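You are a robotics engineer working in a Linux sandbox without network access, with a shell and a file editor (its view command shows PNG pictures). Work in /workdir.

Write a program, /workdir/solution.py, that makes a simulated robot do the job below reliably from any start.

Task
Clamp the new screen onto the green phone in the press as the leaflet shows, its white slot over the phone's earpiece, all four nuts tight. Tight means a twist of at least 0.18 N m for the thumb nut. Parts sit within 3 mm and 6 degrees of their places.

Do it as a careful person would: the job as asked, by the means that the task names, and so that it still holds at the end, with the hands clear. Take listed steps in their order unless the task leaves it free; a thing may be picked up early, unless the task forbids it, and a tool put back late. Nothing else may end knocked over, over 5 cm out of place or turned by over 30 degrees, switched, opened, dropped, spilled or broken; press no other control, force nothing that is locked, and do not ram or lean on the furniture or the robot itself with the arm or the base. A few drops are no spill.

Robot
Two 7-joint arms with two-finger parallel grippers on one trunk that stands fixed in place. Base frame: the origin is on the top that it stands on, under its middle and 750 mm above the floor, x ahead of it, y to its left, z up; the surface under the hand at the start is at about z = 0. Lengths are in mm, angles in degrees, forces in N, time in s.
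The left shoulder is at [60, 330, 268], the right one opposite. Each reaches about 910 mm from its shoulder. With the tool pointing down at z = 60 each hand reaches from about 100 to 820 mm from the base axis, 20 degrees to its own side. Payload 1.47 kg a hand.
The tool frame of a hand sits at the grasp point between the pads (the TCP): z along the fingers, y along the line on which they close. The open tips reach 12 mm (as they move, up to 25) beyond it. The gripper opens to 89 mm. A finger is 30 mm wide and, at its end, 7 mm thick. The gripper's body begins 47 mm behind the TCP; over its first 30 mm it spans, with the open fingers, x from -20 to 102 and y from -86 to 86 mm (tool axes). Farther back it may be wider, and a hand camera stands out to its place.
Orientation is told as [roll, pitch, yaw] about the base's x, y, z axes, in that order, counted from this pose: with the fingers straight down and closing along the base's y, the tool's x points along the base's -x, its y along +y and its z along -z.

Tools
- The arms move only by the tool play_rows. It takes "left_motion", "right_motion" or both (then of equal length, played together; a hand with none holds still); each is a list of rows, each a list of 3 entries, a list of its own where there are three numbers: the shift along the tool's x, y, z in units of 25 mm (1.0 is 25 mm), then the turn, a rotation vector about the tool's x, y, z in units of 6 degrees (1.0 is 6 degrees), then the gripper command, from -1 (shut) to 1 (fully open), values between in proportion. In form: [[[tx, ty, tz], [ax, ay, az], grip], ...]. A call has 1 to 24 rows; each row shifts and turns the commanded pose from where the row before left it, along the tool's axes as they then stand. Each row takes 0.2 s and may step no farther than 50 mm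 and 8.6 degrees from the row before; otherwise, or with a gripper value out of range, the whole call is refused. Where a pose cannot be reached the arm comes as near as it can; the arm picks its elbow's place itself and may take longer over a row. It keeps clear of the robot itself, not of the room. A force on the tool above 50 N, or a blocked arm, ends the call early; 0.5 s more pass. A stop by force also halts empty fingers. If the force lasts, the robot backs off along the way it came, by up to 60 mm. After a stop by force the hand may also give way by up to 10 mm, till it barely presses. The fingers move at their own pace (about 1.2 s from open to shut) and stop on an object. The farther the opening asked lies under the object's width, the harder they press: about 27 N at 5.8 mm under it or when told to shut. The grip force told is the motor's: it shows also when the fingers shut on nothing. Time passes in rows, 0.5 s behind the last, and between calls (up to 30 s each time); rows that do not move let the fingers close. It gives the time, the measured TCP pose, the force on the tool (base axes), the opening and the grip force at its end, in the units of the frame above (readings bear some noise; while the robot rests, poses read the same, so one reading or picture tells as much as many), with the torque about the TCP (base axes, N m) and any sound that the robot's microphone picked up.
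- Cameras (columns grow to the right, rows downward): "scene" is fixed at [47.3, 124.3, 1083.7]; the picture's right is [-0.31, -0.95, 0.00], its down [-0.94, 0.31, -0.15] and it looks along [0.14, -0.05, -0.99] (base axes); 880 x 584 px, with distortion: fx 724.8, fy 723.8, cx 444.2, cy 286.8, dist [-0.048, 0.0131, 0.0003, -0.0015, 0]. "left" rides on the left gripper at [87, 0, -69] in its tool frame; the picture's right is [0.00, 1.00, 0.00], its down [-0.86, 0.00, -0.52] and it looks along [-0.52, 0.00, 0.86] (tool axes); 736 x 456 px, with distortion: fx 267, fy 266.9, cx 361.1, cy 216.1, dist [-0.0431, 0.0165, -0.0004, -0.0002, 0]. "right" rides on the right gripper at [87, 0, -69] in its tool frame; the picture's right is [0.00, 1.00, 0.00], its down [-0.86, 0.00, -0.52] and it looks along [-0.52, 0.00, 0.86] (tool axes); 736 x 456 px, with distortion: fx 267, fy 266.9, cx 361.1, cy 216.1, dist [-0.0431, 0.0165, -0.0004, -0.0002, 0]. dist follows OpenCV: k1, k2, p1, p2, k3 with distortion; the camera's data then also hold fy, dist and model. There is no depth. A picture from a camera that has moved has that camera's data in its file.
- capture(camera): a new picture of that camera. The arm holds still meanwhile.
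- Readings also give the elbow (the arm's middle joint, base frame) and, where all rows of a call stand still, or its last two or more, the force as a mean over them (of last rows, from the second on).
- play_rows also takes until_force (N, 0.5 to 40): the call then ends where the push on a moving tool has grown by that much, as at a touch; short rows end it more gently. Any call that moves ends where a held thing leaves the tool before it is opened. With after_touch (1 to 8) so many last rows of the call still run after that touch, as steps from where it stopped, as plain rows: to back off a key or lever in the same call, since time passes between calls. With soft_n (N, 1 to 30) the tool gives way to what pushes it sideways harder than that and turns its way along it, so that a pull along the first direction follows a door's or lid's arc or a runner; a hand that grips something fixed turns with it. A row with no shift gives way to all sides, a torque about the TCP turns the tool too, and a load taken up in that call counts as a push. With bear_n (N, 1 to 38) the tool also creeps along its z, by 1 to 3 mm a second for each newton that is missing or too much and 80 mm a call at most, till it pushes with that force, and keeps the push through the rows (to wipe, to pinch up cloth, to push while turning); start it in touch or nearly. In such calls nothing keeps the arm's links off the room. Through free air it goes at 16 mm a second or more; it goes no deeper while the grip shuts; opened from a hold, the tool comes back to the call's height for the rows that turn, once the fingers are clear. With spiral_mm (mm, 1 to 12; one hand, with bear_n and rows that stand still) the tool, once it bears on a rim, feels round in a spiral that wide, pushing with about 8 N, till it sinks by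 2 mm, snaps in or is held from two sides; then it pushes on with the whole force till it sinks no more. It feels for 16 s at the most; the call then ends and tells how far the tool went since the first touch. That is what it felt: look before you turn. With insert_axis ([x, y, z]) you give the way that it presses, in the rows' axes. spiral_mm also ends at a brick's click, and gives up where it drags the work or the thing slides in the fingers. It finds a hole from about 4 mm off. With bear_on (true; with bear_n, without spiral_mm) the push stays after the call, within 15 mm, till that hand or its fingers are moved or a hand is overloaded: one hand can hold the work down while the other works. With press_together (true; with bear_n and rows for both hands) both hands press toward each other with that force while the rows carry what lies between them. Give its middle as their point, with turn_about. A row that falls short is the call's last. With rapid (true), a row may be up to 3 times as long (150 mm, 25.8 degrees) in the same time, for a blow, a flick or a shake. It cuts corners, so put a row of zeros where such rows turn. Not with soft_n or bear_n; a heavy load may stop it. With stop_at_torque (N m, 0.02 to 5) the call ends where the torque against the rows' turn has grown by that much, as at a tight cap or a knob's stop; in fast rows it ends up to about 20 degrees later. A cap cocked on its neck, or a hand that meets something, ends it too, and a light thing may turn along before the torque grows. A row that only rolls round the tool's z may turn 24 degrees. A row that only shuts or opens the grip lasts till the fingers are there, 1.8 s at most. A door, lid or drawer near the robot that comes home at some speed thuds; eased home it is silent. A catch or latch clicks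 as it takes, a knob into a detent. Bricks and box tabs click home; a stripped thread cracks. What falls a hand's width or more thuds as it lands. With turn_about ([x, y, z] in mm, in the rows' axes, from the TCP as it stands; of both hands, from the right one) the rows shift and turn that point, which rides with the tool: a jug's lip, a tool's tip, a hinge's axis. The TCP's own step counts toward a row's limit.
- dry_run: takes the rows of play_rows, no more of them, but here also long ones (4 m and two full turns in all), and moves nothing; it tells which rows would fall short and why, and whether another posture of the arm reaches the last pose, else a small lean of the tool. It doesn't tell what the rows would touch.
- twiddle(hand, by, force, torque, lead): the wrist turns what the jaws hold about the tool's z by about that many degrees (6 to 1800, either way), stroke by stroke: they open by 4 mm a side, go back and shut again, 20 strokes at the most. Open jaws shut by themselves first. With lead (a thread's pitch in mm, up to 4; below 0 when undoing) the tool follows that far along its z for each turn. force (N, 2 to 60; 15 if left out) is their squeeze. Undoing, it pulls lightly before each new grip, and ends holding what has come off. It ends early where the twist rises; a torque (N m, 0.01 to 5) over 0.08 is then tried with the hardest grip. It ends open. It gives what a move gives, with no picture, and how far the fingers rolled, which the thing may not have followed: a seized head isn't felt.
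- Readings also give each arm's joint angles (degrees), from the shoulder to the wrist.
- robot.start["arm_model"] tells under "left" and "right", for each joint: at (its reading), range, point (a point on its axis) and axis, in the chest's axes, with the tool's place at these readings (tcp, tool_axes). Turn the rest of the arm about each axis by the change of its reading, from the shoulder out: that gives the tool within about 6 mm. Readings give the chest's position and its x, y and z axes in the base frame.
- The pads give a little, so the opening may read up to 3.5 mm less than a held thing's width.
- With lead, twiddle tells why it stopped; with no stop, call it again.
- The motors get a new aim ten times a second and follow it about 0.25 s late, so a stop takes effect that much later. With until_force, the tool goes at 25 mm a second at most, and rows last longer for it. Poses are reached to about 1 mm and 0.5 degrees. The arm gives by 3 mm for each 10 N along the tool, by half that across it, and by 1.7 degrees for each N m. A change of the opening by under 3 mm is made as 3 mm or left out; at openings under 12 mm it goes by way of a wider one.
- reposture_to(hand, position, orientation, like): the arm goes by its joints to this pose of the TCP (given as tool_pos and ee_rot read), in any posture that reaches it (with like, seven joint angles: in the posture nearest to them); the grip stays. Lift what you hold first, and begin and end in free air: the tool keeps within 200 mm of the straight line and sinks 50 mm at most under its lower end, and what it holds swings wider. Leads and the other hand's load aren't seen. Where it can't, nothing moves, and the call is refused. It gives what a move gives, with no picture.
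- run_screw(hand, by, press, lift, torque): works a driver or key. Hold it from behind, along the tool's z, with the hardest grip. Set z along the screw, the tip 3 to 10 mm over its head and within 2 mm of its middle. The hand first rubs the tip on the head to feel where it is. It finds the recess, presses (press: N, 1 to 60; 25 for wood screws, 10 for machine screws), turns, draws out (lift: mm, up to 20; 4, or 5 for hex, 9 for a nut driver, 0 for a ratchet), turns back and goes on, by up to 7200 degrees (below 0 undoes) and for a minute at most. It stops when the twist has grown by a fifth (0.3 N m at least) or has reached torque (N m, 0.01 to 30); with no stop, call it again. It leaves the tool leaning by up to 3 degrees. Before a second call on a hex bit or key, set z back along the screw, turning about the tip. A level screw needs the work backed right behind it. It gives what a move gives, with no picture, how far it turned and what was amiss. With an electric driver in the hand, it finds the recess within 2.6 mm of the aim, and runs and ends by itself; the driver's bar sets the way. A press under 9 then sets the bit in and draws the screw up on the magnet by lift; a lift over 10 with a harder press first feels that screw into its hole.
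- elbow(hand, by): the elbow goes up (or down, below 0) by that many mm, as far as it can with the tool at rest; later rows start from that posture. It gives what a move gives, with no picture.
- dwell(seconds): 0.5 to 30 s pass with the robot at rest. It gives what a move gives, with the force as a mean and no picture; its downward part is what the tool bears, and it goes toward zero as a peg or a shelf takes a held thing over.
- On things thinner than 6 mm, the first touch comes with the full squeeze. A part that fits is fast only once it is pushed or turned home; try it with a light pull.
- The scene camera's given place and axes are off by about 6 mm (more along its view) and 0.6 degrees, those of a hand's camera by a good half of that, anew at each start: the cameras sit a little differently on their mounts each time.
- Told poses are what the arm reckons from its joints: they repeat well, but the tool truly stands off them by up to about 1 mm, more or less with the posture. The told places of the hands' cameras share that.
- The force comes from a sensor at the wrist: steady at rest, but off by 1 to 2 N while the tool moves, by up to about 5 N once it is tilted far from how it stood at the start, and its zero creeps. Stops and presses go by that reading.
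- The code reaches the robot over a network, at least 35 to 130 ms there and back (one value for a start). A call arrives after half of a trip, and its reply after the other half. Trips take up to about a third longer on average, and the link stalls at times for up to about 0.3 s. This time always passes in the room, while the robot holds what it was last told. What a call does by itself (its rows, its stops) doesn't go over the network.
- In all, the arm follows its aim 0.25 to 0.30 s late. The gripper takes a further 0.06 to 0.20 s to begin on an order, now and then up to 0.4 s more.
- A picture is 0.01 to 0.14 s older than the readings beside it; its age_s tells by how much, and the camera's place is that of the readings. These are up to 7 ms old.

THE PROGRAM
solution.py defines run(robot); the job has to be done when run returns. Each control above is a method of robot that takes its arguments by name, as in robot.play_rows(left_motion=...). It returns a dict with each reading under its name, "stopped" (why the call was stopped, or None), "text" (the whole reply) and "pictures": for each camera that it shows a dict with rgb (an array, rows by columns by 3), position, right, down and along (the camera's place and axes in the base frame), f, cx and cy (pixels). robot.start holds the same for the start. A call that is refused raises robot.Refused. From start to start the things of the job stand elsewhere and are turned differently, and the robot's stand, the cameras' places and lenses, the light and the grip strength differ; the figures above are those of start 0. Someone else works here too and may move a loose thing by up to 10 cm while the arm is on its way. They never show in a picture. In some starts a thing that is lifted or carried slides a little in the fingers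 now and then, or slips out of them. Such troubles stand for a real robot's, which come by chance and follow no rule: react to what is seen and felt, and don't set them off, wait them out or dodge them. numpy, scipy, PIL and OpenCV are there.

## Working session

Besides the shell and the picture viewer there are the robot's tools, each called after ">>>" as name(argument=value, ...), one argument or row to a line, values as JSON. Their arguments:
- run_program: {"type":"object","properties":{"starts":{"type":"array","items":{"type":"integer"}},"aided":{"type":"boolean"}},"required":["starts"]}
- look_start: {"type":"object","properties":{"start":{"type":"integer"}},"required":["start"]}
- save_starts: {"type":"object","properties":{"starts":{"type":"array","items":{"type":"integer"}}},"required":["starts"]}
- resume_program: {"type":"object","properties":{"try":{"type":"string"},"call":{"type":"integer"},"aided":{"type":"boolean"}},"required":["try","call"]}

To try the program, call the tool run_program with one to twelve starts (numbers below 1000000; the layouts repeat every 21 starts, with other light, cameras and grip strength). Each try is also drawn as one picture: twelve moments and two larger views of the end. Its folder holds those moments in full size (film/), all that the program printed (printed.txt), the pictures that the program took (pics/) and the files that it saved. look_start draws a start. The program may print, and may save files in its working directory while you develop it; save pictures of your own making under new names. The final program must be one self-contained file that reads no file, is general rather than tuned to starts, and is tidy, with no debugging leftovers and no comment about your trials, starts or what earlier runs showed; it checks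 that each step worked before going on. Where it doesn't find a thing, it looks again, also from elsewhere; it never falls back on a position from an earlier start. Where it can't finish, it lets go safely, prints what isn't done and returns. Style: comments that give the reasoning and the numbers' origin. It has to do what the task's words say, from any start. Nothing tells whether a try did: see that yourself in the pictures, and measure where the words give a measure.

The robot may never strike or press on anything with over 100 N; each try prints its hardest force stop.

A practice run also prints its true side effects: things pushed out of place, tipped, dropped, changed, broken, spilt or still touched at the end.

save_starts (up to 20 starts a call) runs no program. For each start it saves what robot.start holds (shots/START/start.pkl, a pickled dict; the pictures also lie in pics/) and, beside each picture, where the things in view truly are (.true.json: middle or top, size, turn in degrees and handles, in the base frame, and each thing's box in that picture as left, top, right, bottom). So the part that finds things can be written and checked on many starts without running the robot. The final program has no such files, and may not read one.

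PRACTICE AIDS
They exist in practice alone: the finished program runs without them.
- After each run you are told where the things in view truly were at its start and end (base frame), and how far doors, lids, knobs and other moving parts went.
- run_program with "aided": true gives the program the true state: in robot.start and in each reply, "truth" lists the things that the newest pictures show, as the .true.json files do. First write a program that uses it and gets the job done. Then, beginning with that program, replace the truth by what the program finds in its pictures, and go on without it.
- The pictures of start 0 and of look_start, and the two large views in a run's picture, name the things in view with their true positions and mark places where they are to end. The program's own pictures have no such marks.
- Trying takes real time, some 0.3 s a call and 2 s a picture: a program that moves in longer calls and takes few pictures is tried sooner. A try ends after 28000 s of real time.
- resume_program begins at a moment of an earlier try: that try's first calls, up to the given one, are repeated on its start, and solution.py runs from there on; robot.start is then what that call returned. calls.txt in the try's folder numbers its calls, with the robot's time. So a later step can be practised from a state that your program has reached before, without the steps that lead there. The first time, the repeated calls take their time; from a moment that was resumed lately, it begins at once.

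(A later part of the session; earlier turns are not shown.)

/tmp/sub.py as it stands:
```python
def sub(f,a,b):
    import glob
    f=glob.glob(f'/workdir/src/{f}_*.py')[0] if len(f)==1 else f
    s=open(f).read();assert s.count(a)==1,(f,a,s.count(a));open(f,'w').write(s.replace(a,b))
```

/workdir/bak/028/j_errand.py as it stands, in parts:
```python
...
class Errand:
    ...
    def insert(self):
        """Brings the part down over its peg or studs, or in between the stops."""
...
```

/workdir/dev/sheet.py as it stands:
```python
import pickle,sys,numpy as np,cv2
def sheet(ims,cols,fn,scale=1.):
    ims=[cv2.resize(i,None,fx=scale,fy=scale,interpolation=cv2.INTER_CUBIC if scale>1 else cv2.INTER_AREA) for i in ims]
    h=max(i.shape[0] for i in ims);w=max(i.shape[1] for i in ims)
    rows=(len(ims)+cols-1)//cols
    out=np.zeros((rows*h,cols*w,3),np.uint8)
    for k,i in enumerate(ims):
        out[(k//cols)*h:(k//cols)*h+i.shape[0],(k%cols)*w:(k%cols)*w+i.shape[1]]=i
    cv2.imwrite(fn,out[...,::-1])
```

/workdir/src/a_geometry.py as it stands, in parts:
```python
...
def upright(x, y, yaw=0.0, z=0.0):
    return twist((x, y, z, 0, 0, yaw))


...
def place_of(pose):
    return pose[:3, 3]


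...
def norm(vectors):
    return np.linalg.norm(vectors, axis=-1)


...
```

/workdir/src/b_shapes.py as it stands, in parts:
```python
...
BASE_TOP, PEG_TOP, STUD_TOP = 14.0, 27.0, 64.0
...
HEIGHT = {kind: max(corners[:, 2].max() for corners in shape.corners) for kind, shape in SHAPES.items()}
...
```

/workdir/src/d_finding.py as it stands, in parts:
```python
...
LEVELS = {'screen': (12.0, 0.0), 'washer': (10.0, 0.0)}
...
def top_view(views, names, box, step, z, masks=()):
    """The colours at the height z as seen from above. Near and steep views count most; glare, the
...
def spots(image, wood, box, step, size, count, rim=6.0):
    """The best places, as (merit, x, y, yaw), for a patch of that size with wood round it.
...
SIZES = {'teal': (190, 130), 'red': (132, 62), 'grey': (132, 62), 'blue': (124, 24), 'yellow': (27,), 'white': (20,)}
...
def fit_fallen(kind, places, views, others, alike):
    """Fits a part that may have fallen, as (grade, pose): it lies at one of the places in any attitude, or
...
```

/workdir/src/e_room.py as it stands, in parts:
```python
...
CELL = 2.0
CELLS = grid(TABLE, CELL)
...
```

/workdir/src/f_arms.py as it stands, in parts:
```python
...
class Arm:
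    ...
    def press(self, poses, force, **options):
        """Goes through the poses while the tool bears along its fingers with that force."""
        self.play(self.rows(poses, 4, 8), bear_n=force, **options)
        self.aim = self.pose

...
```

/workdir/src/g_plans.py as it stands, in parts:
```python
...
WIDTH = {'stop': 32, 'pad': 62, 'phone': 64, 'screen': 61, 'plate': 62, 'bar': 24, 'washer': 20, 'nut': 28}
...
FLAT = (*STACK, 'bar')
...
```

```bash
cd /workdir && cat src/k_job.py src/j_errand.py
```

```text
# --------------------------------------------------------------------------------------
# The screen, the nuts, and the job as a whole.
# --------------------------------------------------------------------------------------

# The task asks for 0.18 N m. The nuts are turned to a good third more, and count as tight from a tenth more.
TORQUE, TIGHT = 0.25, 0.198
# Two small circles and back to their middle.
RUB = (*disc(6, sides=10), *disc(6, sides=10), (0, 0), (0, 0), (0, 0))


def hover_over(bench, tools, opening, onward=np.eye(4)):
    """Takes the handiest arm to 40 mm behind one of these tool poses, from which it can also make the
    onward motion; gives the arm and that pose."""
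    offers = []
    for arm in bench.arms if len(tools) else ():
        postures, strains = arm.approaches(tools)
        moved, reached = arm.links.solve(onward @ tools, postures, 8)
        strains = np.maximum(strains, np.where(reached, arm.links.strain(moved, arm.strangers), np.inf))
        offers += [(strain + 2 * arm.parked + abs(posture[6] - arm.joints[6]) / 300, k, arm, posture)
                   for k, (posture, strain) in enumerate(zip(postures, strains)) if strain < np.inf]
    for _, k, arm, posture in sorted(offers, key=lambda offer: offer[0])[::2][:4]:
        with contextlib.suppress(OutOfReach):
            bench.use(arm)
            arm.set_opening(opening)
            arm.travel(backed(tools[k], 40), posture, bench.room())
            return arm, tools[k]
    raise OutOfReach('no hand gets there')


def drag(bench, part, spot, motion, then=()):
    """The fingertips bear on a flat part, at a spot in its own frame, and draw it through a level motion and then
    through some small shifts. It follows only roughly, and has to be looked for."""
    room, top = bench.room(part), apply(part.pose, (*spot, HEIGHT[part.kind]))
    tools = np.array([upright(*top[:2], yaw_of(part.pose) + yaw, top[2]) @ DOWN @ shift(z=-tip_reach(30)) for yaw in (90, -90)])
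    ways = np.array([[blend(tool, motion @ tool, share) for share in (0, 0.5, 1)] for tool in tools])
    arm, tool = hover_over(bench, tools[[room.clearance(way, 30, closely=True).min() > -12 for way in ways]], 30, motion)
    arm.attempt(raised(tool, -3), step=3, until_force=2)
    arm.press([arm.aim] * 4, 5)
    note('DRAG', part.kind, spot, place_of(motion @ tool) - place_of(tool), yaw_of(motion), untwist(inverse(tool) @ arm.pose)[2], truth(arm, part.kind))
    arm.press([blend(arm.aim, motion @ arm.aim, share) for share in np.linspace(0, 1, 24)], 5)
    if then:
        arm.press([arm.aim @ shift(*at) for at in then], 3)
    note('dragged', place_of(arm.pose), arm.reading('wrist_force'), truth(arm, part.kind), truth(arm, 'screen'))
    arm.attempt(backed(arm.aim, 40))
    part.pose = motion @ part.pose
    bench.lose(part)


def slide_clear(bench, part):
    """A flat part that leans on something, or lies close by it, offers the pads too little of its edges.
    It is drawn onto bare wood by its lower half."""
    downhill = -unit(part.pose[2, :2]) * min(lean_of(part.pose), WIDTH[part.kind] / 5)
    for slide in slides(part.kind, part.pose, bench.room(part))[:6]:
        with contextlib.suppress(OutOfReach):
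            return drag(bench, part, downhill, slide)
    raise Setback(f'the {part.kind} can be neither grasped nor slid clear')


def push_home(bench, part, goal):
    """Draws a part that lies askew on the stops over its seat, where it drops in. The fingertips take the end
    that is farther off, but stay within the stops, so as not to tip it up."""
    part.pushes += 1
    level = upright(*place_of(part.pose)[:2], yaw_of(part.pose), goal[2, 3])
    end = max(((x, 0, 0) for x in (28, -28)), key=lambda end: norm(apply(goal, end) - apply(level, end)) + apply(part.pose, end)[2])
    spot = apply(inverse(level) @ goal, end)[0], 0
    # The part lags behind the fingers by a tenth to a quarter.
    drag(bench, part, spot, blend(level, goal, 1.2) @ inverse(level), RUB)


def settle_screen(bench, screen):
    """The phone's rim leaves the screen half a millimetre a side, so it often lands with an edge on
    the rim. The fingertips bear lightly on it and rub it round in small circles till it has dropped in."""
    phone = bench.seated('phone')[0]
    glass = raised(phone.pose, HEIGHT['phone'])
    arm, on_glass = hover_over(bench, np.array([glass @ turn(z=yaw) @ DOWN @ shift(z=-tip_reach(30)) for yaw in (0, 180)]), 30)
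    arm.move(raised(on_glass, 5))
    arm.press([arm.aim] * 6, 3)
    note('touch', untwist(inverse(on_glass) @ arm.pose)[2])
    for _ in range(2):
        arm.press([arm.aim @ shift(*at) for at in RUB], 3)
        note('rubbed', untwist(inverse(on_glass) @ arm.pose)[2])
    arm.attempt(backed(arm.aim, HOVER))
    view = arm.look()
    bench.follow_press(view)
    goal = raised(phone.pose, SEATS['screen'][0][2] - SEATS['phone'][0][2])
    pose, agree = fit_edges('screen', goal, [view], bench.others(screen, phone), (1.5, 1.5, 1, 1, 1, 2), CLOSE)
    note('settled', untwist(inverse(goal) @ pose), agree, heading('screen', pose, [view]))
    if agree < 0.45 or apart(pose, goal)[0] > 3 or apart(pose, goal)[1] > 3 or heading('screen', pose, [view]) < -1:
        bench.lose(screen)
        raise Setback('the screen does not sit in the phone')
    screen.pose, screen.fast = goal, True


def catch_thread(arm, held):
    """Turns a nut that is held on its stud's end under a light push, and tells by a light pull whether it has caught."""
    nut, stroke = arm.aim @ held, 150
    back = max(stroke - arm.roll_left(), 0)
    angles = np.r_[np.linspace(0, back, int(back / 7.5) + 1), np.linspace(back, back - stroke, 21)]
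    arm.press([nut @ turn(z=angle) @ inverse(held) for angle in angles], 2)
    seated = arm.aim
    caught = not arm.attempt(backed(seated, 5), step=0.7, until_force=6) and arm.readings['stopped']
    note('CATCH', back, bool(caught), (seated @ held)[2, 3], (arm.pose @ held)[2, 3], arm.reading('wrist_force'))
    return caught and arm.attempt(seated)


def twiddle(arm, most, torque):
    """Turns a nut down till its twist reaches the torque, or by `most` degrees; tells how far the fingers
    rolled and what twist stopped them."""
    rolled, stopped = 0.0, None
    for _ in range(5):
        if not stopped and rolled < most - 30:
            stopped = arm.call('twiddle', hand=arm.side, by=min(most - rolled, 1800), lead=PITCH, torque=torque)
            rolled += arm.readings.pop('fingers rolled', 0)
            note('twiddle', rolled, arm.pose[2, 3] - tip_reach(28), stopped)
    arm.aim, arm.asked = arm.pose, arm.opening
    told = re.search(r'about ([\d.]+) N m', stopped or '')
    return rolled, float(told[1]) if told else torque * ('rose to the torque' in (stopped or ''))


def tighten(bench, nut):
    """Tightens a nut. It has proved tight once it takes the twist without turning to speak of, and
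    only for as long as no other nut turns, which may ease it."""
    grips = np.array([upright(0, 0, yaw, TIPS['nut'] + 1.5) @ DOWN @ shift(z=-tip_reach(WIDTH['nut'])) for yaw in ROUND])
    tools = nut.pose @ grips
    arm, tool = hover_over(bench, tools[bench.room(nut).fits(tools, WIDTH['nut'], 6, tight=True)], WIDTH['nut'] + 12)
    grip, view, home = inverse(nut.pose) @ tool, arm.look(), SEATS['nut'][0][2]
    bench.follow_press(view)
    pose, agree = max((fit_edges('nut', raised(nut.pose, home + lift - nut.pose[2, 3]), [view], bench.others(nut), (1, 1, 2, 0, 0, 0), CLOSE)
                       for lift in (0, 3, 6)), key=lambda fit: fit[1])
    note('NUT', nut.seat, untwist(inverse(nut.pose) @ pose)[:2], pose[2, 3], agree)
    aside = (place_of(pose) - place_of(nut.pose))[:2]
    if agree < 0.45 or norm(aside) > 5:
        bench.lose(nut)
        raise Setback('a nut is not on its stud')
    # Tightening drags the press about, and from this near the nut shows that more surely than the base does.
    if norm(aside) > 1.5:
        bench.move_press(shift(*aside) @ bench.press.pose)
    nut.pose = raised(nut.pose, max(pose[2, 3], home) - nut.pose[2, 3])
    arm.move(nut.pose @ grip, step=5, until_force=6)
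    if nut.pose[2, 3] > home + THREAD - 2.5:
        arm.set_opening(WIDTH['nut'] - 8)
        catch_thread(arm, inverse(grip))
    rolled, twisted = twiddle(arm, 2700, TORQUE)
    arm.set_opening(WIDTH['nut'] + 12)
    arm.attempt(backed(arm.aim, 40))
    for other in bench.seated('nut') if rolled > 30 else ():
        other.fast = False
    if twisted < TIGHT or rolled < 30 and nut.pose[2, 3] > home + 4:
        raise Setback('a nut does not get tight on its washer')
    nut.fast = rolled <= 30


class Job:
    """Goes by what the bench shows, so that after any setback it simply takes the next step again."""

    def __init__(self, robot):
        self.bench = Bench(robot)
        self.planner = Planner(self.bench)
        # The seats run round the press, so this order of the nuts is crosswise.
        self.crosswise = itertools.cycle((0, 2, 1, 3))

    def undone(self):
        """What is left to do, in the leaflet's order, as (kind, whether it still has to be put on)."""
        for kind in SEATS:
            seated = self.bench.seated(kind)
            yield from [(kind, True)] * (KIT[kind] - len(seated))
            yield from ((kind, False) for part in seated if kind in ('screen', 'nut') and not part.fast)

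    def put_on(self, kind):
        if not self.bench.loose(kind):
            return self.bench.search(Part(kind, None))
        for part in self.bench.loose(kind):
            stubborn, part.stubborn, goal = part.stubborn, False, self.bench.goal_under(part)
            # The pads can hardly get at the screen's edges while it lies on the phone.
            if goal is not None and (stubborn or kind == 'screen' and part.pushes % 5 < 4):
                return push_home(self.bench, part, goal)
            if stubborn and kind in FLAT:
                return slide_clear(self.bench, part)
        plan = self.planner.choose(kind)
        if plan is None:
            # It may also lie otherwise than it seemed to.
            part.stubborn = True
            self.bench.lose(part)
            raise Setback(f'no hand can take the {kind}')
        note('PLAN', plan.part.kind, plan.arm.side, place_of(plan.part.pose), plan.seat, plan.cost, lean_of(plan.part.pose @ plan.grasp.onset), lean_of(plan.goal @ plan.grasp.tool), plan.posture)
        was_propped = propped(kind, plan.part.pose)
        try:
            return Errand(self.planner, plan).run()
        except Setback:
            self.planner.failures[plan.key] += 1
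            plan.part.stubborn = was_propped and propped(kind, plan.part.pose)
            raise

    def step(self):
        bench = self.bench
        note('SNAP', snap(bench))
        if bench.press is None:
            bench.first_survey()
        elif bench.lost:
            bench.search(bench.lost.pop())
        else:
            kind, missing = next(self.undone())
            if missing:
                self.put_on(kind)
            elif kind == 'screen':
                settle_screen(bench, bench.seated('screen')[0])
            else:
                nuts = {nut.seat: nut for nut in bench.seated('nut')}
                tighten(bench, next(nuts[seat] for seat in self.crosswise if not nuts[seat].fast))

    def work(self):
        """Works till all is done, or till 30 steps in a row have brought it no nearer; tells the last trouble."""
        least, idle, trouble = np.inf, 0, None
        while any(self.undone()) and idle < 30:
            try:
                try:
                    self.step()
                except PressMoved:
                    self.bench.find_press()
                    raise
            except Setback as setback:
                note('SETBACK', setback)
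                trouble, idle = setback, idle + 1
            left = len(list(self.undone()))
            least, idle = min(left, least), 0 if left < least else idle + 1
        return trouble

    def clear_hands(self):
        for arm in sorted(self.bench.arms, key=lambda arm: arm.parked):
            if arm.reading('finger_force') > 5:
                arm.attempt(raised(arm.aim, -arm.aim[2, 3]), step=3, until_force=4)
                arm.set_opening(arm.opening + 10)
            with contextlib.suppress(OutOfReach):
                arm.park(self.bench.room())


def run(robot):
    job = Job(robot)
    try:
        trouble = job.work()
    except Exception as error:  # Whatever it is, the hands still have to let go and get clear.
        note('Error', trace())
        trouble = error
    job.clear_hands()
    left = collections.Counter(f'{kind} {"to put on" if missing else "to make fast"}' for kind, missing in job.undone())
    print(f'Not done ({trouble}): ' + ', '.join(f'{count} {what}' for what, count in left.items()) if left
          else 'The screen is clamped on the phone, and all four nuts are tight.')
    note('DONE' if not left else 'GAVE UP')


# --------------------------------------------------------------------------------------
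# One part's trip.
# --------------------------------------------------------------------------------------

class Errand:
    """Fetches a part by a plan and sets it down. `held` is the part's pose in the tool frame."""

    def __init__(self, planner, plan):
        self.planner, self.bench, self.plan = planner, planner.bench, plan
        self.arm, self.part, self.kind, self.width = plan.arm, plan.part, plan.part.kind, plan.grasp.width
        self.held, self.way = inverse(plan.grasp.tool), None

    @property
    def in_hand(self):
        """The pads give, so a part reads up to 3.5 mm narrow; empty fingers go on to 8 mm under it."""
        return self.width - 4.5 < self.arm.opening < self.plan.grasp.span + 2.5 and self.arm.asked < self.width

    @property
    def goal(self):
        """The plan's goal, as the press was last seen."""
        if self.plan.seat is None:
            return self.plan.goal
        return min((pose for seat, pose in self.bench.goals(self.kind) if seat == self.plan.seat),
                   key=lambda pose: apart(pose, self.plan.goal)[1])

    def tool_for(self, pose, lift=0.0):
        return raised(pose, lift) @ inverse(self.held)

    def height_left(self):
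        return (self.arm.pose @ self.held)[2, 3] - self.goal[2, 3]

    def run(self):
        try:
            self.fetch()
            self.carry()
            self.set_down()
        except OutOfReach:
            raise
        except Setback:
            self.abandon()
            self.bench.lose(self.part)
            raise

    def fetch(self):
        bench, arm, part, onset = self.bench, self.arm, self.part, self.plan.grasp.onset
        bench.use(arm)
        arm.set_opening(self.plan.opening)
        arm.travel(backed(part.pose @ onset, HOVER), self.plan.posture, bench.room())
        bench.follow(part, arm.look(), whole=True)
        self.way = self.planner.way_for(self.plan)
        if self.way is None or not arm.can_follow([part.pose @ onset, *self.way, self.tool_for(self.goal)]):
            raise OutOfReach(f'the {arm.side} arm could not carry the {self.kind} that way')
        arm.move(backed(part.pose @ onset, 24))
        bench.follow(part, arm.look())
        arm.move(part.pose @ onset, step=4, until_force=6)
        if self.plan.grasp.bearing:
            self.pinch_up()
        else:
            arm.set_opening(self.width - 8)
        note('grip', arm.opening - self.width, arm.reading('wrist_force'))
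        if not self.in_hand:
            raise Setback(f'the fingers did not get hold of the {self.kind}')
        if self.plan.seat is not None:
            # Closing has pushed the part to the middle, so its place in the hand is measured now.
            view = arm.look()
            part.pose = frame(view.tool[:3, 1] * -(inverse(view.tool) @ part.pose @ self.plan.grasp.tool)[1, 3]) @ part.pose
            bench.follow(part, view)
            self.held = inverse(view.tool) @ part.pose

    def pinch_up(self):
        """The tool's height is known to a millimetre, which is too little for a thin part on a flat top.
        So the tips bear on the top while they close."""
        arm = self.arm
        arm.set_opening(self.width + 4)
        arm.press([arm.aim] * 8, 6)
        arm.asked = self.width - 8
        arm.press([arm.aim] * 5, 6)

    def check_grip(self):
        if not self.in_hand:
            raise Setback(f'the {self.kind} slipped out of the fingers')

    def look(self):
        """Measures the part in the fingers, and the press under it."""
        self.check_grip()
        view = self.arm.look()
        pose, agree = fit_edges(self.kind, view.tool @ self.held, [view], (), (2, 2, 1, 4, 4, 2), (9, *CLOSE))
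        slide = untwist(inverse(view.tool @ self.held) @ pose)
        note('held', slide, agree)
        # One view tells a part's place to about a mm, its height to two, and its tilt to two degrees.
        if agree < 0.25 or norm(slide[:2]) > 2.5 or abs(slide[2]) > 3 or norm(slide[3:5]) > 4:
            self.held = inverse(view.tool) @ pose
            raise Setback(f'the {self.kind} has slid in the fingers')
        if norm(slide[:2]) > 1.3:
            self.held = self.held @ shift(*slide[:2])
        self.part.pose = view.tool @ self.held
        self.bench.follow_press(view)

    def carry(self):
        self.arm.move(*self.way)
        self.check_grip()
        if self.plan.seat is not None:
            self.look()

    def lower(self, height, force, step):
        """Goes down to that height over the goal, or till something touches; tells how much height is left.

        A stop takes a quarter of a second to act, and adds 4 N for each mm of the rows' length.
        """
        self.arm.attempt(self.tool_for(self.goal, height), step=step, until_force=force)
        note('down', untwist(inverse(self.goal) @ self.arm.pose @ self.held)[:3], self.arm.reading('wrist_force'), bool(self.arm.readings['stopped']))
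        self.check_grip()
        return self.height_left()

    def feel_round(self, force, width):
        self.arm.press([self.arm.aim] * 2, force, spiral_mm=width)
        note('spiral', untwist(inverse(self.goal) @ self.arm.pose @ self.held)[:3], self.arm.readings['stopped'])

    def line_up(self):
        """Holds the part just over where it will meet the press; tells how high that is over its seat."""
        entry = ENTRY[self.kind] - SEATS[self.kind][0][2]
        self.arm.move(self.tool_for(self.goal, entry + 5), step=15)
        self.look()
        self.arm.move(self.tool_for(self.goal, entry + 1.5))
        return entry

    def drop_in(self):
        """The stops' chamfers lead a flat part in; once past them, it may drop the rest."""
        entry, gap = self.line_up(), drop_gap(self.kind)
        return any(self.lower(gap or -1.5, force, 3) < gap + 2.5 for force in (5, 10, 15)) or self.height_left() < entry - 4

    def slip_on(self):
        """The pegs and studs end in a narrow tip of 2 mm, and a part often lands on the step under it. Pushed
        hard there, it would tilt in the fingers and jam; so it comes down gently and feels round for the way."""
        entry, gap = self.line_up(), drop_gap(self.kind)
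        past, home = entry - 6, gap + 4
        for force, width in ((3, 2), (4, 3), (6, 4), (0, 0)):
            if self.height_left() < past + 1 or self.lower(past, 2, 0.7) < past + 1:
                self.lower(gap or -1.5, 5, 1.5)
            if self.height_left() < home:
                return True
            if force:
                self.feel_round(force + 2 * (self.kind != 'washer'), width)
        return False

    def screw_on(self):
        """Sets a nut on its stud and runs it down, but not home: one nut alone would tip its bar up."""
        for again in range(3):
            self.line_up()
            if self.lower(THREAD - 4, 2, 0.7) > THREAD + 0.7 or again:
                self.feel_round(3, 2)
            place = place_of(inverse(self.goal) @ self.arm.pose @ self.held)
            if norm(place[:2]) < 2.5 and place[2] > THREAD - 5 and catch_thread(self.arm, self.held) and self.in_hand:
                self.part.pose = raised(self.goal, THREAD - 1 - twiddle(self.arm, 1700, 0.06)[0] * PITCH / 360)
                return True
        return False

    def set_down(self):
        bench, arm, part, seat = self.bench, self.arm, self.part, self.plan.seat
        righted = seat is None and (tipped(part.pose) or lean_of(self.goal) > 1)
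        if seat is None:
            self.lower(-1.5, 4, 3)
            part.pose, part.relays = raised(self.goal, -lowest_point(self.kind, self.goal)), part.relays + 1
        elif not {'nut': self.screw_on, 'stop': self.slip_on, 'bar': self.slip_on, 'washer': self.slip_on}.get(self.kind, self.drop_in)():
            raise Setback(f'the {self.kind} does not go into its place')
        elif self.kind != 'nut':
            part.pose = self.goal
        self.withdraw()
        if righted:
            return bench.lose(part)
        view = arm.look()
        if seat is not None:
            bench.follow_press(view)
            pose, agree = fit_edges(self.kind, part.pose, [view], bench.others(part), (1.5, 1.5, 1.5, 2, 2, 2), CLOSE)
            note('placed', untwist(inverse(part.pose) @ pose), agree)
            if agree < 0.45 or bench.seat_of(self.kind, pose) != seat:
                raise Setback(f'the {self.kind} does not sit in its place')
        if seat is None or self.kind == 'phone':
            bench.follow(part, view, whole=True)
        part.seat = seat

    def withdraw(self):
        """Lets go and draws back; near the other arm, the robot may stop the hand short."""
        self.arm.set_opening(max(self.arm.asked, self.arm.opening + 10 if self.in_hand else self.width + 10))
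        self.arm.attempt(backed(self.arm.aim, HOVER))

    def abandon(self):
        """Lays a part that is still held on the table, lets go and gets the hand clear."""
        planner, arm, part = self.planner, self.arm, self.part
        arm.aim = arm.pose
        if self.in_hand:
            height = OVER_STUDS if apart(arm.aim, self.bench.press.pose)[0] < 200 else CARRY
            free = arm.attempt(raised(arm.aim, max(height - (arm.aim @ self.held)[2, 3], 0)), step=3, until_force=12)
            part.pose = arm.aim @ self.held
            grasp = self.plan.grasp._replace(tool=inverse(self.held), onset=inverse(self.held))
            picks = {arm: [Pick(0, (), grasp, self.width, arm.joints)]}
            plan = next(filter(None, map(planner.first_workable, planner.table_plans(part, picks))), None) if free else None
            note('LAY DOWN', plan and place_of(plan.goal))
            if plan:
                arm.attempt(*planner.way_for(plan))
            if self.in_hand:
                arm.attempt(raised(arm.aim, -5 - lowest_point(self.kind, arm.aim @ self.held)), step=3, until_force=4)
        if arm.asked < self.width:
            part.pose = arm.pose @ self.held
        self.withdraw()
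```

```bash
cd /workdir && cat dev/t47.py; cat dev/build.sh; cat dev/t35.py; cat dev/inj.sh; cat dev/sum.sh
```

```text
from replay import *
import lib
ims=[]
for spec in sys.argv[1:]:
    run,n=spec.split(':');n=int(n);off=0
    b,view,R=bench_at(run,n);at=next(int(l.split()[0]) for l in open(R.dir+"/notes.txt") if l.split()[1:3]==["SNAP",str(n)]);V=[view(i) for i in range(at-off+1,min(at-off+16,len(R.log)+1)) if R.log[i-1][0]=="capture"][:3];part=b.lost[-1]
    keep=lib.spots
    def sp(image,*a,**k):
        r=keep(image,*a,**k);print(np.round(r,2).tolist());ims.append(cv2.resize((image[::-1,::-1]*255).astype(np.uint8),(400,400)));return r
    lib.spots=sp
    S=b.sightings(part.kind,V,np.repeat(place_of(part.pose)[:2],2)+(-170,170,-170,170),5);lib.spots=keep
    print(spec,*['%.2f %s %.0f y%.0f'%(g,apply(p,(0,0,HEIGHT[part.kind]/2)).round(),lean_of(p),yaw_of(p)) for g,p in S[:3]],sep=' | ')
    ims.append(cv2.resize((V[0].colour('sought')*255).astype(np.uint8)[:,140:596],(400,400)))
cv2.imwrite('/tmp/v.png',np.hstack(ims))
#!/bin/bash
# build.sh dev [inject-dict] -> with logging; build.sh -> final (note() lines removed)
cd /workdir
if [ "$1" = dev ]; then cat src/*.py dev/tail.py | sed "s/^#INJECT/INJECT = dict($2)/" > solution.py
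else cat src/*.py | grep -v '^ *note(' > solution.py; fi
python3 -m py_compile solution.py && wc -l solution.py
# redo every look_for of that run offline, with the neighbours' check
from replay import *
import re,time,lib
for run in sys.argv[1:]:
    notes=open(f'/workdir/runs/{run}/notes.txt').read().split('\n');snap=None;prev=0;done=0
    for l in notes:
        w=l.split()
        if len(w)>2 and w[1]=='SNAP': snap=int(w[2]);prev=int(w[0])
        if len(w)>2 and w[1]=='sightings' and done<3:
            n=int(w[0]);b,view,R=bench_at(run,snap);off=int(notes[0].split()[0]) if run.startswith('038') and 0 else 221*run.startswith('038')
            caps=[i for i in range(prev+1-off,n+1-off) if R.log[i-1][0]=='capture'];prev=n
            if len(caps)>3 or not b.lost or not caps: continue
            part=b.lost[-1];kind=part.kind;V=[view(i) for i in caps];c=np.mean([place_of(v.tool) for v in V],0);t=time.time()
            S=b.sightings(kind,V,np.repeat(c[:2],2)+(-170,170,-170,170),5)
            if not S: continue
            g,p=S[0];N=[];done+=1
            lib.note=lambda *a:N.append('%s %.2f'%a[1:]) if a[0]=='neighbour' else 0
            if g>.5: part.pose=p;b.parts.append(part);b.check_neighbours(part,V)
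            print(run,n,kind,'%.2f'%g,place_of(p).round(),'tilt %.0f'%np.degrees(np.arccos(p[2,2])),'| was',' '.join(w[2:7]),'%.0fs'%(time.time()-t),N,flush=True)
#!/bin/bash
for d in /workdir/runs/$1_start${2:-*}; do echo == $(basename $d); grep 'DROP\|REFOUND\|DRAG\|SETBACK\|DONE\|GAVE\|Error\|LAY\|50 N' $d/notes.txt | grep -v 'slipped out' | sed 's/ \[\]//; s/ None//; s/SETBACK //; s/REFOUND //; s/ 0\.00/ 0/g' | awk '/DROP/{printf "%s*%s ", $1, $3; next} {k=$0; sub(/^[0-9]+ /,"",k); if (c[k]++<2) print}' | cut -c1-100 | head -${3:-40}; done
#!/bin/bash
# sum.sh RUN [n] : setbacks and last lines of each try of that run
for d in /workdir/runs/$1_start${3:-*}; do echo "== $(basename $d) $(tail -1 $d/calls.txt | cut -d' ' -f1-3) $(tail -1 $d/notes.txt) refused $(grep -c REFUSED $d/notes.txt) $(grep -o 'DONE\|GAVE UP' $d/notes.txt)"
awk '/ PLAN /{p=$3" "substr($4,1,1)} /SETBACK|LAY DOWN|SOUND|Error|REFOUND|50 N|blocked/{print "  ["p"] "$0}' $d/notes.txt | sed 's/SETBACK //; s/hand did not get where it should//; s/stopped in row//; s/; the commanded.*//; s/(left hand)//; s/(right hand)//' | cut -c1-125 | head -${2:-14}; done
```

```bash
cd /workdir && cat src/b_shapes.py; cat dev/sub.py; cat dev/e_to.py; cat dev/resume.py
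```

```text
# --------------------------------------------------------------------------------------
# Shapes. All sizes were measured in close pictures of the kit and of the hand.
# --------------------------------------------------------------------------------------

def oblong(length, width, radius=0.0, at=(0, 0)):
    """The outline of a rectangle with rounded corners, anticlockwise."""
    points = []
    for k, (sx, sy) in enumerate(((1, 1), (-1, 1), (-1, -1), (1, -1))):
        for angle in np.radians(90 * k + np.linspace(0, 90, 4 if radius else 1)):
            points.append((sx * (length / 2 - radius) + radius * np.cos(angle),
                           sy * (width / 2 - radius) + radius * np.sin(angle)))
    return np.array(points) + at


def disc(diameter, at=(0, 0), sides=24):
    """A polygon whose sides, where edges are sampled, touch the circle."""
    angles = np.arange(sides) * 2 * np.pi / sides
    return diameter / 2 / np.cos(np.pi / sides) * np.c_[np.cos(angles), np.sin(angles)] + at


def at_height(outline, z):
    return np.c_[outline, np.full(len(outline), float(z))]


def prism(outline, low, high):
    return np.r_[at_height(outline, low), at_height(outline, high)]


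class Shape:
    """Convex solids, which hide and obstruct, and samples of the edges that pictures show.

    An edge sample is a point, the edge's direction, the normals of the two faces that meet
    there, and 1 if the edge is sharp or 0 if it shows only as an outline.
    """

    def __init__(self, spacing=4.0):
        self.spacing = spacing
        self.corners, self.planes = [], []
        self.edges = np.zeros((0, 13))

    def solid(self, corners):
        self.corners.append(corners)
        self.planes.append(np.unique(ConvexHull(corners).equations.round(6), axis=0))
        return self

    def edge(self, a, b, normal1, normal2, sharp=1):
        # Long edges are sampled more thinly, so that short ones keep their say in a fit.
        count = int(np.clip(round(norm(b - a) / self.spacing), 1, 14))
        points = a + (b - a) * ((np.arange(count) + 0.5) / count)[:, None]
        rest = np.r_[unit(b - a), normal1, normal2, sharp]
        self.edges = np.r_[self.edges, np.c_[points, np.tile(rest, (count, 1))]]

    def walls(self, *levels):
        """The edges of an upright body that is given as (outline, z) from its foot up."""
        rings = [at_height(outline, z) for outline, z in levels]
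        count = len(rings[0])
        sides = [unit(np.cross(np.roll(a, -1, 0) - a, b - a)) for a, b in zip(rings, rings[1:])]
        faces = [np.tile((0, 0, -1), (count, 1))] + sides + [np.tile((0, 0, 1), (count, 1))]
        for k, ring in enumerate(rings):
            for i in range(count):
                j = (i + 1) % count
                if faces[k][i] @ faces[k + 1][i] < 0.99:
                    self.edge(ring[i], ring[j], faces[k][i], faces[k + 1][i])
                if k and ring[0, 2] - rings[k - 1][0, 2] > 3:
                    self.edge(rings[k - 1][j], ring[j], faces[k][i], faces[k][j],
                              faces[k][i] @ faces[k][j] < 0.5)
        return self

    def body(self, *levels):
        return self.solid(np.concatenate([at_height(*level) for level in levels])).walls(*levels)

    def block(self, outline, low, high):
        return self.body((outline, low), (outline, high))

    def mark(self, outline, z, facing=1):
        """The rim of a hole or of a patch on a face that looks up (or down)."""
        rim = at_height(outline, z)
        for a, b in zip(rim, np.roll(rim, -1, 0)):
            self.edge(a, b, (0, 0, facing), (0, 0, facing))
        return self

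    def hides(self, eye, points):
        """Which of the points lie in or behind a solid, seen from `eye` (all in own axes)."""
        hidden = np.zeros(len(points), bool)
        for planes in self.planes:
            # Shrunk by 0.3 mm, so that a solid doesn't hide the edges on its own faces.
            start = planes[:, :3] @ eye + planes[:, 3] + 0.3
            rate = (points - eye) @ planes[:, :3].T
            rate[abs(rate) < 1e-9] = 1e-9
            enter = np.where(rate < 0, -start / rate, 0).max(1)
            leave = np.where(rate > 0, -start / rate, 1).min(1)
            hidden |= np.maximum(enter, 0) < np.minimum(leave, 1)
        return hidden

    def depth(self, points):
        """How far the deepest of the points lies inside a solid (in own axes)."""
        return max(-(points @ planes[:, :3].T + planes[:, 3]).max(1).min() for planes in self.planes)


BASE_TOP, PEG_TOP, STUD_TOP = 14.0, 27.0, 64.0
CORNERS = ((1, 1), (-1, 1), (-1, -1), (1, -1))
PEGS = np.array(CORNERS) * (75.5, 40.5)
STUDS = np.array(CORNERS) * (40.0, 48.0)


def press_shape():
    shape = Shape().block(oblong(190, 130, 6), 0, BASE_TOP)
    for peg, stud in zip(PEGS, STUDS):
        shape.body((oblong(8, 8, at=peg), BASE_TOP), (oblong(8, 8, at=peg), PEG_TOP - 2),
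                   (oblong(6, 6, at=peg), PEG_TOP))
        shape.body((disc(7.5, stud, 12), BASE_TOP), (disc(7.5, stud, 12), STUD_TOP - 2),
                   (disc(6, stud, 12), STUD_TOP))
    return shape


def stop_shape():
    """A square socket at the origin; its arms reach along -x and -y and are chamfered inside."""
    def outline(inner):
        return np.array([(8, 8), (-8, 8), (-8, 1), (-24, 1), (-24, inner), (inner, inner),
                         (inner, -24), (1, -24), (1, -8), (8, -8)], float)
    shape = Shape(2.5).walls((outline(-8), 0), (outline(-8), 16.6), (outline(-5.6), 19))
    for block in (oblong(16, 16), oblong(25, 9, at=(-11.5, -3.5)), oblong(9, 25, at=(-3.5, -11.5))):
        shape.solid(np.r_[prism(block, 0, 16.6), at_height(np.where(block == -8, -5.6, block), 19)])
    return shape.mark(oblong(8.4, 8.4), 19).mark(oblong(8.4, 8.4), 0, -1)


def holed(shape, diameter, height, places=((0, 0),)):
    for at in places:
        shape.mark(disc(diameter, at, 16), height).mark(disc(diameter, at, 16), 0, -1)
    return shape


PANEL, BATTERY = oblong(104, 54, at=(-7.7, 0)), oblong(24, 14, at=(-31.7, 0))
EARPIECE, SLOT = oblong(5, 18, at=(57.7, 0)), oblong(3.2, 18, at=(57.8, 0))
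SHAPES = {
    'press': press_shape(),
    'stop': stop_shape(),
    'pad': Shape().block(oblong(132, 62, 6), 0, 6),
    'phone': Shape().block(oblong(134, 64, 7), 0, 8).mark(PANEL, 6.5).mark(BATTERY, 6.5).mark(EARPIECE, 6.5),
    'screen': Shape().block(oblong(131, 61, 6), 0, 2).mark(SLOT, 2),
    'plate': Shape().block(oblong(132, 62, 6.5), 0, 10),
    'bar': holed(Shape().block(oblong(124, 24), 0, 12), 10, 12, ((48, 0), (-48, 0))),
    'washer': holed(Shape().block(disc(20), 0, 4), 9, 4),
    'nut': holed(Shape().block(disc(16), 0, 6).block(disc(28), 6, 16), 8.8, 16),
}

HEIGHT = {kind: max(corners[:, 2].max() for corners in shape.corners) for kind, shape in SHAPES.items()}


def lowest_point(kind, pose):
    return apply(pose, np.concatenate(SHAPES[kind].corners))[:, 2].min()


def lying(kind, up):
    """A part's pose on the table with that direction of its own pointing up, its middle over the origin."""
    corners = apply(tilt_up(up), np.concatenate(SHAPES[kind].corners))
    return shift(*-corners.mean(0)[:2], -corners[:, 2].min()) @ tilt_up(up)


OPEN = 89.0


def tip_reach(opening):
    """How far the tips stand beyond the TCP: the fingers swing on links of 55 mm."""
    return np.sqrt(55 ** 2 - ((opening - 17.9) / 2) ** 2) - 29.6


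def finger_sections(opening):
    """A finger's sections from its tip up, as (half width, inner y, outer y, z) at both ends."""
    y, z = opening / 2, tip_reach(opening)
    return (((15, y, y + 7.5, z), (15, y, y + 7.5, z - 7)),
            ((15, y, y + 14, z - 7), (15, y, y + 17, z - 42)),
            ((19, y, y + 17, z - 42), (19, y, y + 36, z - 62)),
            ((19, y, y + 36, z - 62), (19, min(y, 20), y + 42, -77)))


@functools.lru_cache(maxsize=None)
def hand_shape(opening, margin=1.5):
    """What of the hand its own camera sees, grown by a margin, in the tool frame."""
    shape = Shape().solid(prism(oblong(66 + 2 * margin, 120), -140, margin - 47))
    for side in (1, -1):
        for section in finger_sections(opening):
            shape.solid(np.array([(sx * (half + margin), side * y, z + grow * margin)
                                  for (half, inner, outer, z), grow in zip(section, (1, -1))
                                  for sx in (1, -1) for y in (inner - margin, outer + margin)]))
    return shape
def sub(f,a,b):
    import glob
    f=glob.glob(f'/workdir/src/{f}_*.py')[0] if len(f)==1 else f
    s=open(f).read();assert s.count(a)==1,(f,a,s.count(a));open(f,'w').write(s.replace(a,b))
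def resumed(bench):
    keep,last=Job.undone,list(SEATS).index((bench.lost or bench.parts)[-1].kind)
    Job.undone=lambda self:(u for u in keep(self) if list(SEATS).index(u[0])<=last)
    for p in bench.parts+bench.lost: vars(p).setdefault('pushes',0)
    assemble(bench)
# resume.py RUN_startS CALL [exp.py] : builds solution.py that goes on from that snapshot (exp.py defines resumed(bench))
import sys,pickle,base64,glob
S=pickle.load(open(f'/workdir/runs/{sys.argv[1]}/snaps.pkl','rb'));n=int(sys.argv[2])
exp=open(sys.argv[3]).read() if len(sys.argv)>3 else 'def resumed(bench):\n    assemble(bench)\n'
src=''.join(open(f).read() for f in sorted(glob.glob('/workdir/src/*.py')))
open('/workdir/solution.py','w').write(src+open('/workdir/dev/tail.py').read().replace('#RESUME',f'_BASE, _DATA = {n}, {base64.b64encode(S[n])!r}\n'+exp))
```

```bash
cd /workdir && export OMP_NUM_THREADS=1 && python3 - <<'E'
import sys; sys.path.insert(0,'dev')
from sub import sub
sub('h','''        top = top_view(views, ['sought'], box, CELL, ground + HEIGHT[kind] / 2, alike)['sought']
        found = []
        for _, x, y, yaw in spots(top, 1 - top, box, CELL, SIZES[name], count):
            near = norm(CELLS[..., :2] - (x, y)) < WIDTH[kind] / 2
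            # What stood there besides the kit from the first is another's, unless the first survey missed a part.
            if near.any() and np.median(self.foreign[near & (self.own_body == 0)].tolist() or 0) < (STUD_TOP if kind in self.unseen else 1):
                levels = np.percentile(tops[near], (10, 50, 90), method='nearest').round(1)
                levels = {*levels, *(level for level in LEVELS.get(kind, ()) if level > levels[0])}
                found.append(fit_fallen(kind, [upright(x, y, yaw, level) for level in sorted(levels)], views, others, alike))
''','''        top = top_view(views, ['sought'], box, CELL, ground + HEIGHT[kind] / 2, alike)['sought']
        places = [spot for spot in spots(top, 1 - top, box, CELL, SIZES[name]) if self.is_ours(kind, spot[1:3])][:count]
        if kind in FLAT:
            # One that hangs on the studs, or stands on its edge against them, shows best at half their height.
            top = top_view(views, ['sought'], box, CELL, 35.0, alike)['sought']
            places += [spot for spot in spots(top, 1 - top, box, CELL, (SIZES[name][0], 16))
                       if norm(spot[1:3] - place_of(self.press.pose)[:2]) < 130][:1]
        found = []
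        for _, x, y, yaw in places:
            levels = np.percentile(tops[norm(CELLS[..., :2] - (x, y)) < WIDTH[kind] / 2], (10, 50, 90), method='nearest').round(1)
            levels = {*levels, *(level for level in LEVELS.get(kind, ()) if level > levels[0])}
            found.append(fit_fallen(kind, [upright(x, y, yaw, level) for level in sorted(levels)], views, others, alike))
''')
sub('h','''    def sightings(self''','''    def is_ours(self, kind, point):
        """What stood at a place besides the kit from the first is another's, unless the first survey missed a part."""
        near = norm(CELLS[..., :2] - point) < WIDTH[kind] / 2
        return near.any() and np.median(self.foreign[near & (self.own_body == 0)].tolist() or 0) < (STUD_TOP if kind in self.unseen else 1)

    def sightings(self''')
sub('d','def spots(image, wood, box, step, size, count, rim=6.0):','def spots(image, wood, box, step, size, rim=6.0):')
sub('d','return sorted(found, reverse=True)[:count]','return sorted(found, reverse=True)')
sub('d',"spots(top[name], top['wood'], box, step, SIZES[name], 12 if len(SIZES[name]) == 1 else 6):","spots(top[name], top['wood'], box, step, SIZES[name])[:12 if len(SIZES[name]) == 1 else 6]:")
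sub('d','LEANING = ((0, 0, 1), (0, 0.7, 1), (0, 1.7, 1), (0.5, 0, 1))','LEANING = ((0, 0, 1), (0, 0.7, 1), (0, 1.7, 1), (0, 6, 1), (0.5, 0, 1))')
E
grep -n "spots(" src/*.py; cat dev/lib.py | head -20; cd dev && time python3 t47.py 048_start277:387 048_start289:240
```

```text
src/d_finding.py:46:def spots(image, wood, box, step, size, rim=6.0):
src/d_finding.py:267:        for _, x, y, yaw in spots(top[name], top['wood'], box, step, SIZES[name])[:12 if len(SIZES[name]) == 1 else 6]:
src/g_plans.py:298:def free_spots(kind, heights, start, end, shoulders):
src/h_bench.py:196:        places = [spot for spot in spots(top, 1 - top, box, CELL, SIZES[name]) if self.is_ours(kind, spot[1:3])][:count]
src/h_bench.py:200:            places += [spot for spot in spots(top, 1 - top, box, CELL, (SIZES[name][0], 16))
src/i_planner.py:32:        for x, y in itertools.islice(free_spots(part.kind, heights, part.pose, bench.press.pose, shoulders), 16):
import glob,pickle,sys,os
sys.path.insert(0,'/workdir/dev')
from sheet import sheet
def source(): return ''.join(open(f).read() for f in sorted(glob.glob('/workdir/src/*.py')))
import numpy as np
np.set_printoptions(suppress=True,linewidth=200,precision=2)
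def note(*a): pass
def truth(*a): pass
exec(source(),globals())
NAMES={'press base':'press','corner stop':'stop','silicone pad':'pad','screenless phone':'phone','new screen':'screen','press plate':'plate','clamp bar':'bar','thick washer':'washer','thumb nut':'nut'}
def true_pose(t):
    k=NAMES[t['name']];c=t['centre'];T=upright(c[0],c[1],t['yaw'],t['foot_top_z'][0])
    if k=='stop':T=T@shift(8,8)
    if k=='bar':T=T@turn(z=90)
    return k,T
def load(run):
    L=pickle.load(open(f'/workdir/runs/{run}/log.pkl','rb'));m={'left':Mount(),'right':Mount()};V=[];tr={}
    for l in L:
        for t in l[2].get('truth',[]):
            if t['name'] in NAMES: tr[(t['name'],tuple(t['centre']))]=true_pose(t)
[[0.51, 538.81, 524.04, 90.0], [0.51, 536.81, 524.04, 90.0], [0.51, 534.81, 524.04, 90.0], [0.51, 532.81, 524.04, 90.0], [0.48, 538.81, 284.04, 90.0], [0.48, 536.81, 284.04, 90.0], [0.48, 534.81, 284.04, 90.0], [0.48, 532.81, 284.04, 90.0], [0.48, 530.81, 284.04, 90.0], [0.47, 342.81, 412.04, 125.0]]
[[0.42, 360.81, 426.04, 120.0], [0.41, 538.81, 540.04, 30.0], [0.38, 496.81, 462.04, 95.0], [0.37, 316.81, 406.04, 125.0], [0.36, 538.81, 522.04, 0.0], [0.36, 536.81, 522.04, 0.0], [0.36, 534.81, 522.04, 0.0], [0.36, 532.81, 522.04, 0.0], [0.36, 530.81, 522.04, 0.0], [0.36, 528.81, 522.04, 0.0], [0.34, 538.81, 492.04, 30.0], [0.33, 516.81, 270.04, 90.0], [0.32, 504.81, 400.04, 100.0], [0.32, 492.81, 504.04, 90.0], [0.31, 500.81, 426.04, 95.0], [0.31, 516.81, 228.04, 90.0], [0.3, 528.81, 212.04, 130.0], [0.3, 284.81, 454.04, 25.0], [0.3, 314.81, 468.04, 25.0], [0.3, 492.81, 536.04, 90.0], [0.29, 538.81, 448.04, 0.0], [0.29, 536.81, 448.04, 0.0], [0.29, 534.81, 448.04, 0.0], [0.29, 532.81, 448.04, 0.0], [0.29, 530.81, 448.04, 0.0], [0.29, 528.81, 448.04, 0.0], [0.29, 516.81, 312.04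, 90.0], [0.28, 508.81, 366.04, 95.0], [0.26, 350.81, 324.04, 100.0]]
048_start277:387 | 0.82 [341. 411.  34.] 9 y-57 | 0.81 [341. 411.  34.] 9 y-57 | 0.00 [368. 371.  26.] 0 y123
[]
[[0.44, 450.26, 217.78, 80.0]]
048_start289:240 | 0.86 [448. 221.  45.] 81 y81 | 0.09 [396. 265.  15.] 0 y-98
real	0m7.613s
user	0m7.300s
sys	0m0.108s
```

```bash
cd /workdir/dev && export OMP_NUM_THREADS=1 && ls ../runs | grep '^04[58]\|^03[67]' | tr '\n' ' '; (timeout 500 python3 t35.py $(ls ../runs | grep '^048_') > /tmp/a.txt 2>&1 &) ; timeout 500 python3 t35.py $(ls ../runs | grep '^03[67]_' ) > /tmp/b.txt 2>&1; sleep 20; cut -c1-150 /tmp/a.txt /tmp/b.txt
```

```text
036_start210 036_start212 036_start213 036_start214 037_start217 037_start218 037_start219 037_start220 037_start223 037_start225 037_start229 045_start252 045_start256 045_start260 045_start265 048_start274 048_start277 048_start281 048_start286 048_start289 048_start274 81 stop 0.82 [530.  69.   0.] tilt 0 | was [0.82 530 69 0.00 0.00] 2s ['nut 0.82', 'pad 0.85', 'nut 0.85']
048_start274 195 pad 0.78 [395. 324.  33.] tilt 0 | was [0.80 395 324 33 0.00] 3s ['bar 0.96']
048_start274 215 pad 0.81 [343. 362.  14.] tilt 0 | was [0.80 343 362 14.0 0.00] 2s []
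048_start277 60 stop 0.86 [ 10. 191.   0.] tilt 0 | was [0.86 10.3 191 0.00 0.00] 2s []
048_start277 247 pad 0.80 [412. 316.  33.] tilt 0 | was [0.80 412 316 33 0.00] 3s ['bar 0.99']
048_start277 282 pad 0.73 [444. 276.  20.] tilt 18 | was [0.73 444 276 20.0 17.8] 3s ['bar 0.87']
048_start281 169 pad 0.71 [352. 286.  14.] tilt 0 | was [0.76 352 286 13.1 2.0] 3s []
048_start281 191 phone 0.75 [348. 299.  27.] tilt 6 | was [0.75 348 299 27 6.3] 4s []
048_start281 226 phone 0.77 [445. 203.   9.] tilt 19 | was [0.79 445 203 9.2 18.4] 5s []
048_start286 169 pad 0.85 [434. 248.   0.] tilt 0 | was [0.85 434 248 0.00 0.00] 3s []
048_start286 188 pad 0.90 [436. 243.   0.] tilt 0 | was [0.90 436 243 0.00 0.00] 2s []
048_start286 229 pad 0.93 [440. 301.   0.] tilt 0 | was [0.93 440 301 0.00 0.00] 3s []
048_start289 189 pad 0.74 [486. 211.   7.] tilt 12 | was [0.74 486 211 7.1 12.1] 3s []
048_start289 195 pad 0.79 [485. 211.   7.] tilt 12 | was [0.79 485 211 7.2 12.3] 3s []
048_start289 210 pad 0.81 [487. 179.   0.] tilt 0 | was [0.80 487 179 0.00 0.00] 2s []
036_start210 210 phone 0.74 [381. 428.  13.] tilt 3 | was [0.57 381 428 12.8 5.1] 4s ['screen 0.18', 'plate 0.93']
036_start210 257 screen 0.80 [354. 373.  12.] tilt 0 | was [0.81 354 373 12.0 0.00] 3s []
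036_start210 567 nut 0.85 [359. 275.  54.] tilt 0 | was [0.83 359 275 54 0.00] 2s []
036_start212 219 stop 0.85 [129. 239.   0.] tilt 0 | was [0.86 129 239 0.00 0.00] 1s []
036_start212 596 nut 0.83 [416. 446.   0.] tilt 0 | was [0.83 416 446 0.00 0.00] 1s []
036_start213 274 bar 0.88 [336. 140.   0.] tilt 0 | was [0.88 336 140 0.00 0.00] 1s ['washer 0.82', 'washer 0.87', 'washer 0.85', 'washer 0.89']
037_start218 140 stop 0.81 [451. 403.   0.] tilt 0 | was [0.81 451 403 0.00 0.00] 2s ['screen 0.77', 'plate 0.96']
037_start218 199 phone 0.87 [233. 573.   0.] tilt 0 | was [0.87 233 573 0.00 0.00] 5s []
037_start218 441 nut 0.87 [420.  43.   0.] tilt 0 | was [0.87 420 43 0.00 0.00] 2s ['nut 0.87']
037_start219 204 phone 0.83 [331. 469.  14.] tilt 0 | was [0.51 331 469 15.0 5.6] 2s ['screen 0.84']
037_start219 221 phone 0.77 [316. 469.  10.] tilt 18 | was [0.77 316 469 9.5 17.5] 2s ['screen 0.38']
037_start219 240 phone 0.73 [307. 469.   8.] tilt 15 | was [0.77 307 469 8.0 14.8] 1s ['screen 0.40']
037_start220 378 washer 0.84 [293.  52.  10.] tilt 0 | was [0.84 293 52 10.0 0.00] 2s ['nut 0.85', 'washer 0.84']
037_start220 395 washer 0.87 [243.  56.  10.] tilt 0 | was [0.87 243 56 10.0 0.00] 3s ['nut 0.86', 'nut 0.88', 'washer 0.87']
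037_start220 455 nut 0.93 [228. -85.   0.] tilt 0 | was [0.95 228 -85 0.00 0.00] 2s ['nut 0.89']
037_start223 354 washer 0.90 [345. 108.   0.] tilt 0 | was [0.90 345 108 0.00 0.00] 8s ['washer 0.71']
037_start225 209 phone 0.83 [264. 539.   0.] tilt 0 | was [0.83 264 539 0.00 0.00] 4s ['screen 0.59']
037_start225 276 plate 0.85 [396. 486.   8.] tilt 10 | was [0.48 396 486 11.8 21] 1s []
037_start225 282 plate 0.81 [396. 486.   7.] tilt 10 | was [0.65 396 486 9.2 14.5] 2s []
037_start229 166 pad 0.85 [465. 166.   0.] tilt 0 | was [0.85 465 166 0.00 0.00] 2s []
037_start229 253 plate 0.91 [449. 460.   0.] tilt 0 | was [0.91 449 460 0.00 0.00] 2s []
```

```bash
cd /workdir && for s in 281 286; do grep -n 'DRAG\|dragged\|REFOUND' runs/048_start$s/notes.txt | cut -c1-190 | head -24; echo; done
```

```text
84:169 REFOUND pad [352 286 13.1] 2.0 0 0.76 []
95:191 REFOUND phone [348 299 27] 6.3 None 0.75 []
113:226 REFOUND phone [445 203 9.2] 18.4 None 0.79 []
145:281 REFOUND screen [353 297 31] 2.4 None 0.60 []
147:286 DRAG screen [18.1 0] [2.9 -11.5 0.00] -11.4 -0.87 []
148:288 dragged [353 303 59] [0.70 -0.60 3.2] [] []
151:297 REFOUND screen [353 299 31] 2.5 None 0.66 []
153:302 DRAG screen [16.3 0] [2.9 -13.6 0.00] -11.7 -1.2 []
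154:304 dragged [353 300 60] [1.0 0.30 2.7] [] []
157:313 REFOUND screen [357 299 31] 2.3 None 0.53 []
159:318 DRAG screen [-39 0] [-10.1 -15.3 0.00] -7.7 -0.64 []
160:320 dragged [356 246 56] [0.60 -0.20 2.4] [] []
163:329 REFOUND screen [354 301 31] 2.3 None 0.56 []
165:334 DRAG screen [14.5 0] [0.76 -16.3 0.00] -8.0 -1.3 []
166:336 dragged [352 299 59] [1.1 -0.10 2.4] [] []
169:345 REFOUND screen [354 300 31] 2.3 None 0.57 []
180:365 REFOUND screen [355 295 33] 7.7 None 0.60 []
182:370 DRAG screen [20 0] [-1.2 -9.8 0.00] -5.7 0.53 []
183:372 dragged [351 305 54] [0.70 0.70 2.1] [] []
186:381 REFOUND screen [353 287 26] 0.00 0 0.75 []
203:411 REFOUND plate [351 286 28] 0.00 0 0.81 []

83:169 REFOUND pad [434 248 0.00] 0.00 None 0.85 []
93:188 REFOUND pad [436 243 0.00] 0.00 None 0.90 []
111:229 REFOUND pad [440 301 0.00] 0.00 None 0.93 []
142:284 REFOUND phone [319 327 28] 7.1 None 0.79 []
160:320 REFOUND phone [418 286 7.0] 13.5 None 0.68 []
192:383 REFOUND screen [322 293 27] 0.00 0 0.84 []
209:413 REFOUND plate [403 373 7.7] 13.1 None 0.76 []
227:449 REFOUND plate [335 280 32] 4.6 None 0.70 []
237:470 REFOUND plate [335 279 31] 2.3 None 0.77 []
239:476 DRAG plate [-11.6 0] [-16.5 16.5 0.00] -3.9 -0.05 []
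240:478 dragged [320 285 66] [0.30 1.1 2.3] [] []
243:487 REFOUND plate [335 279 31] 2.3 None 0.76 []
```

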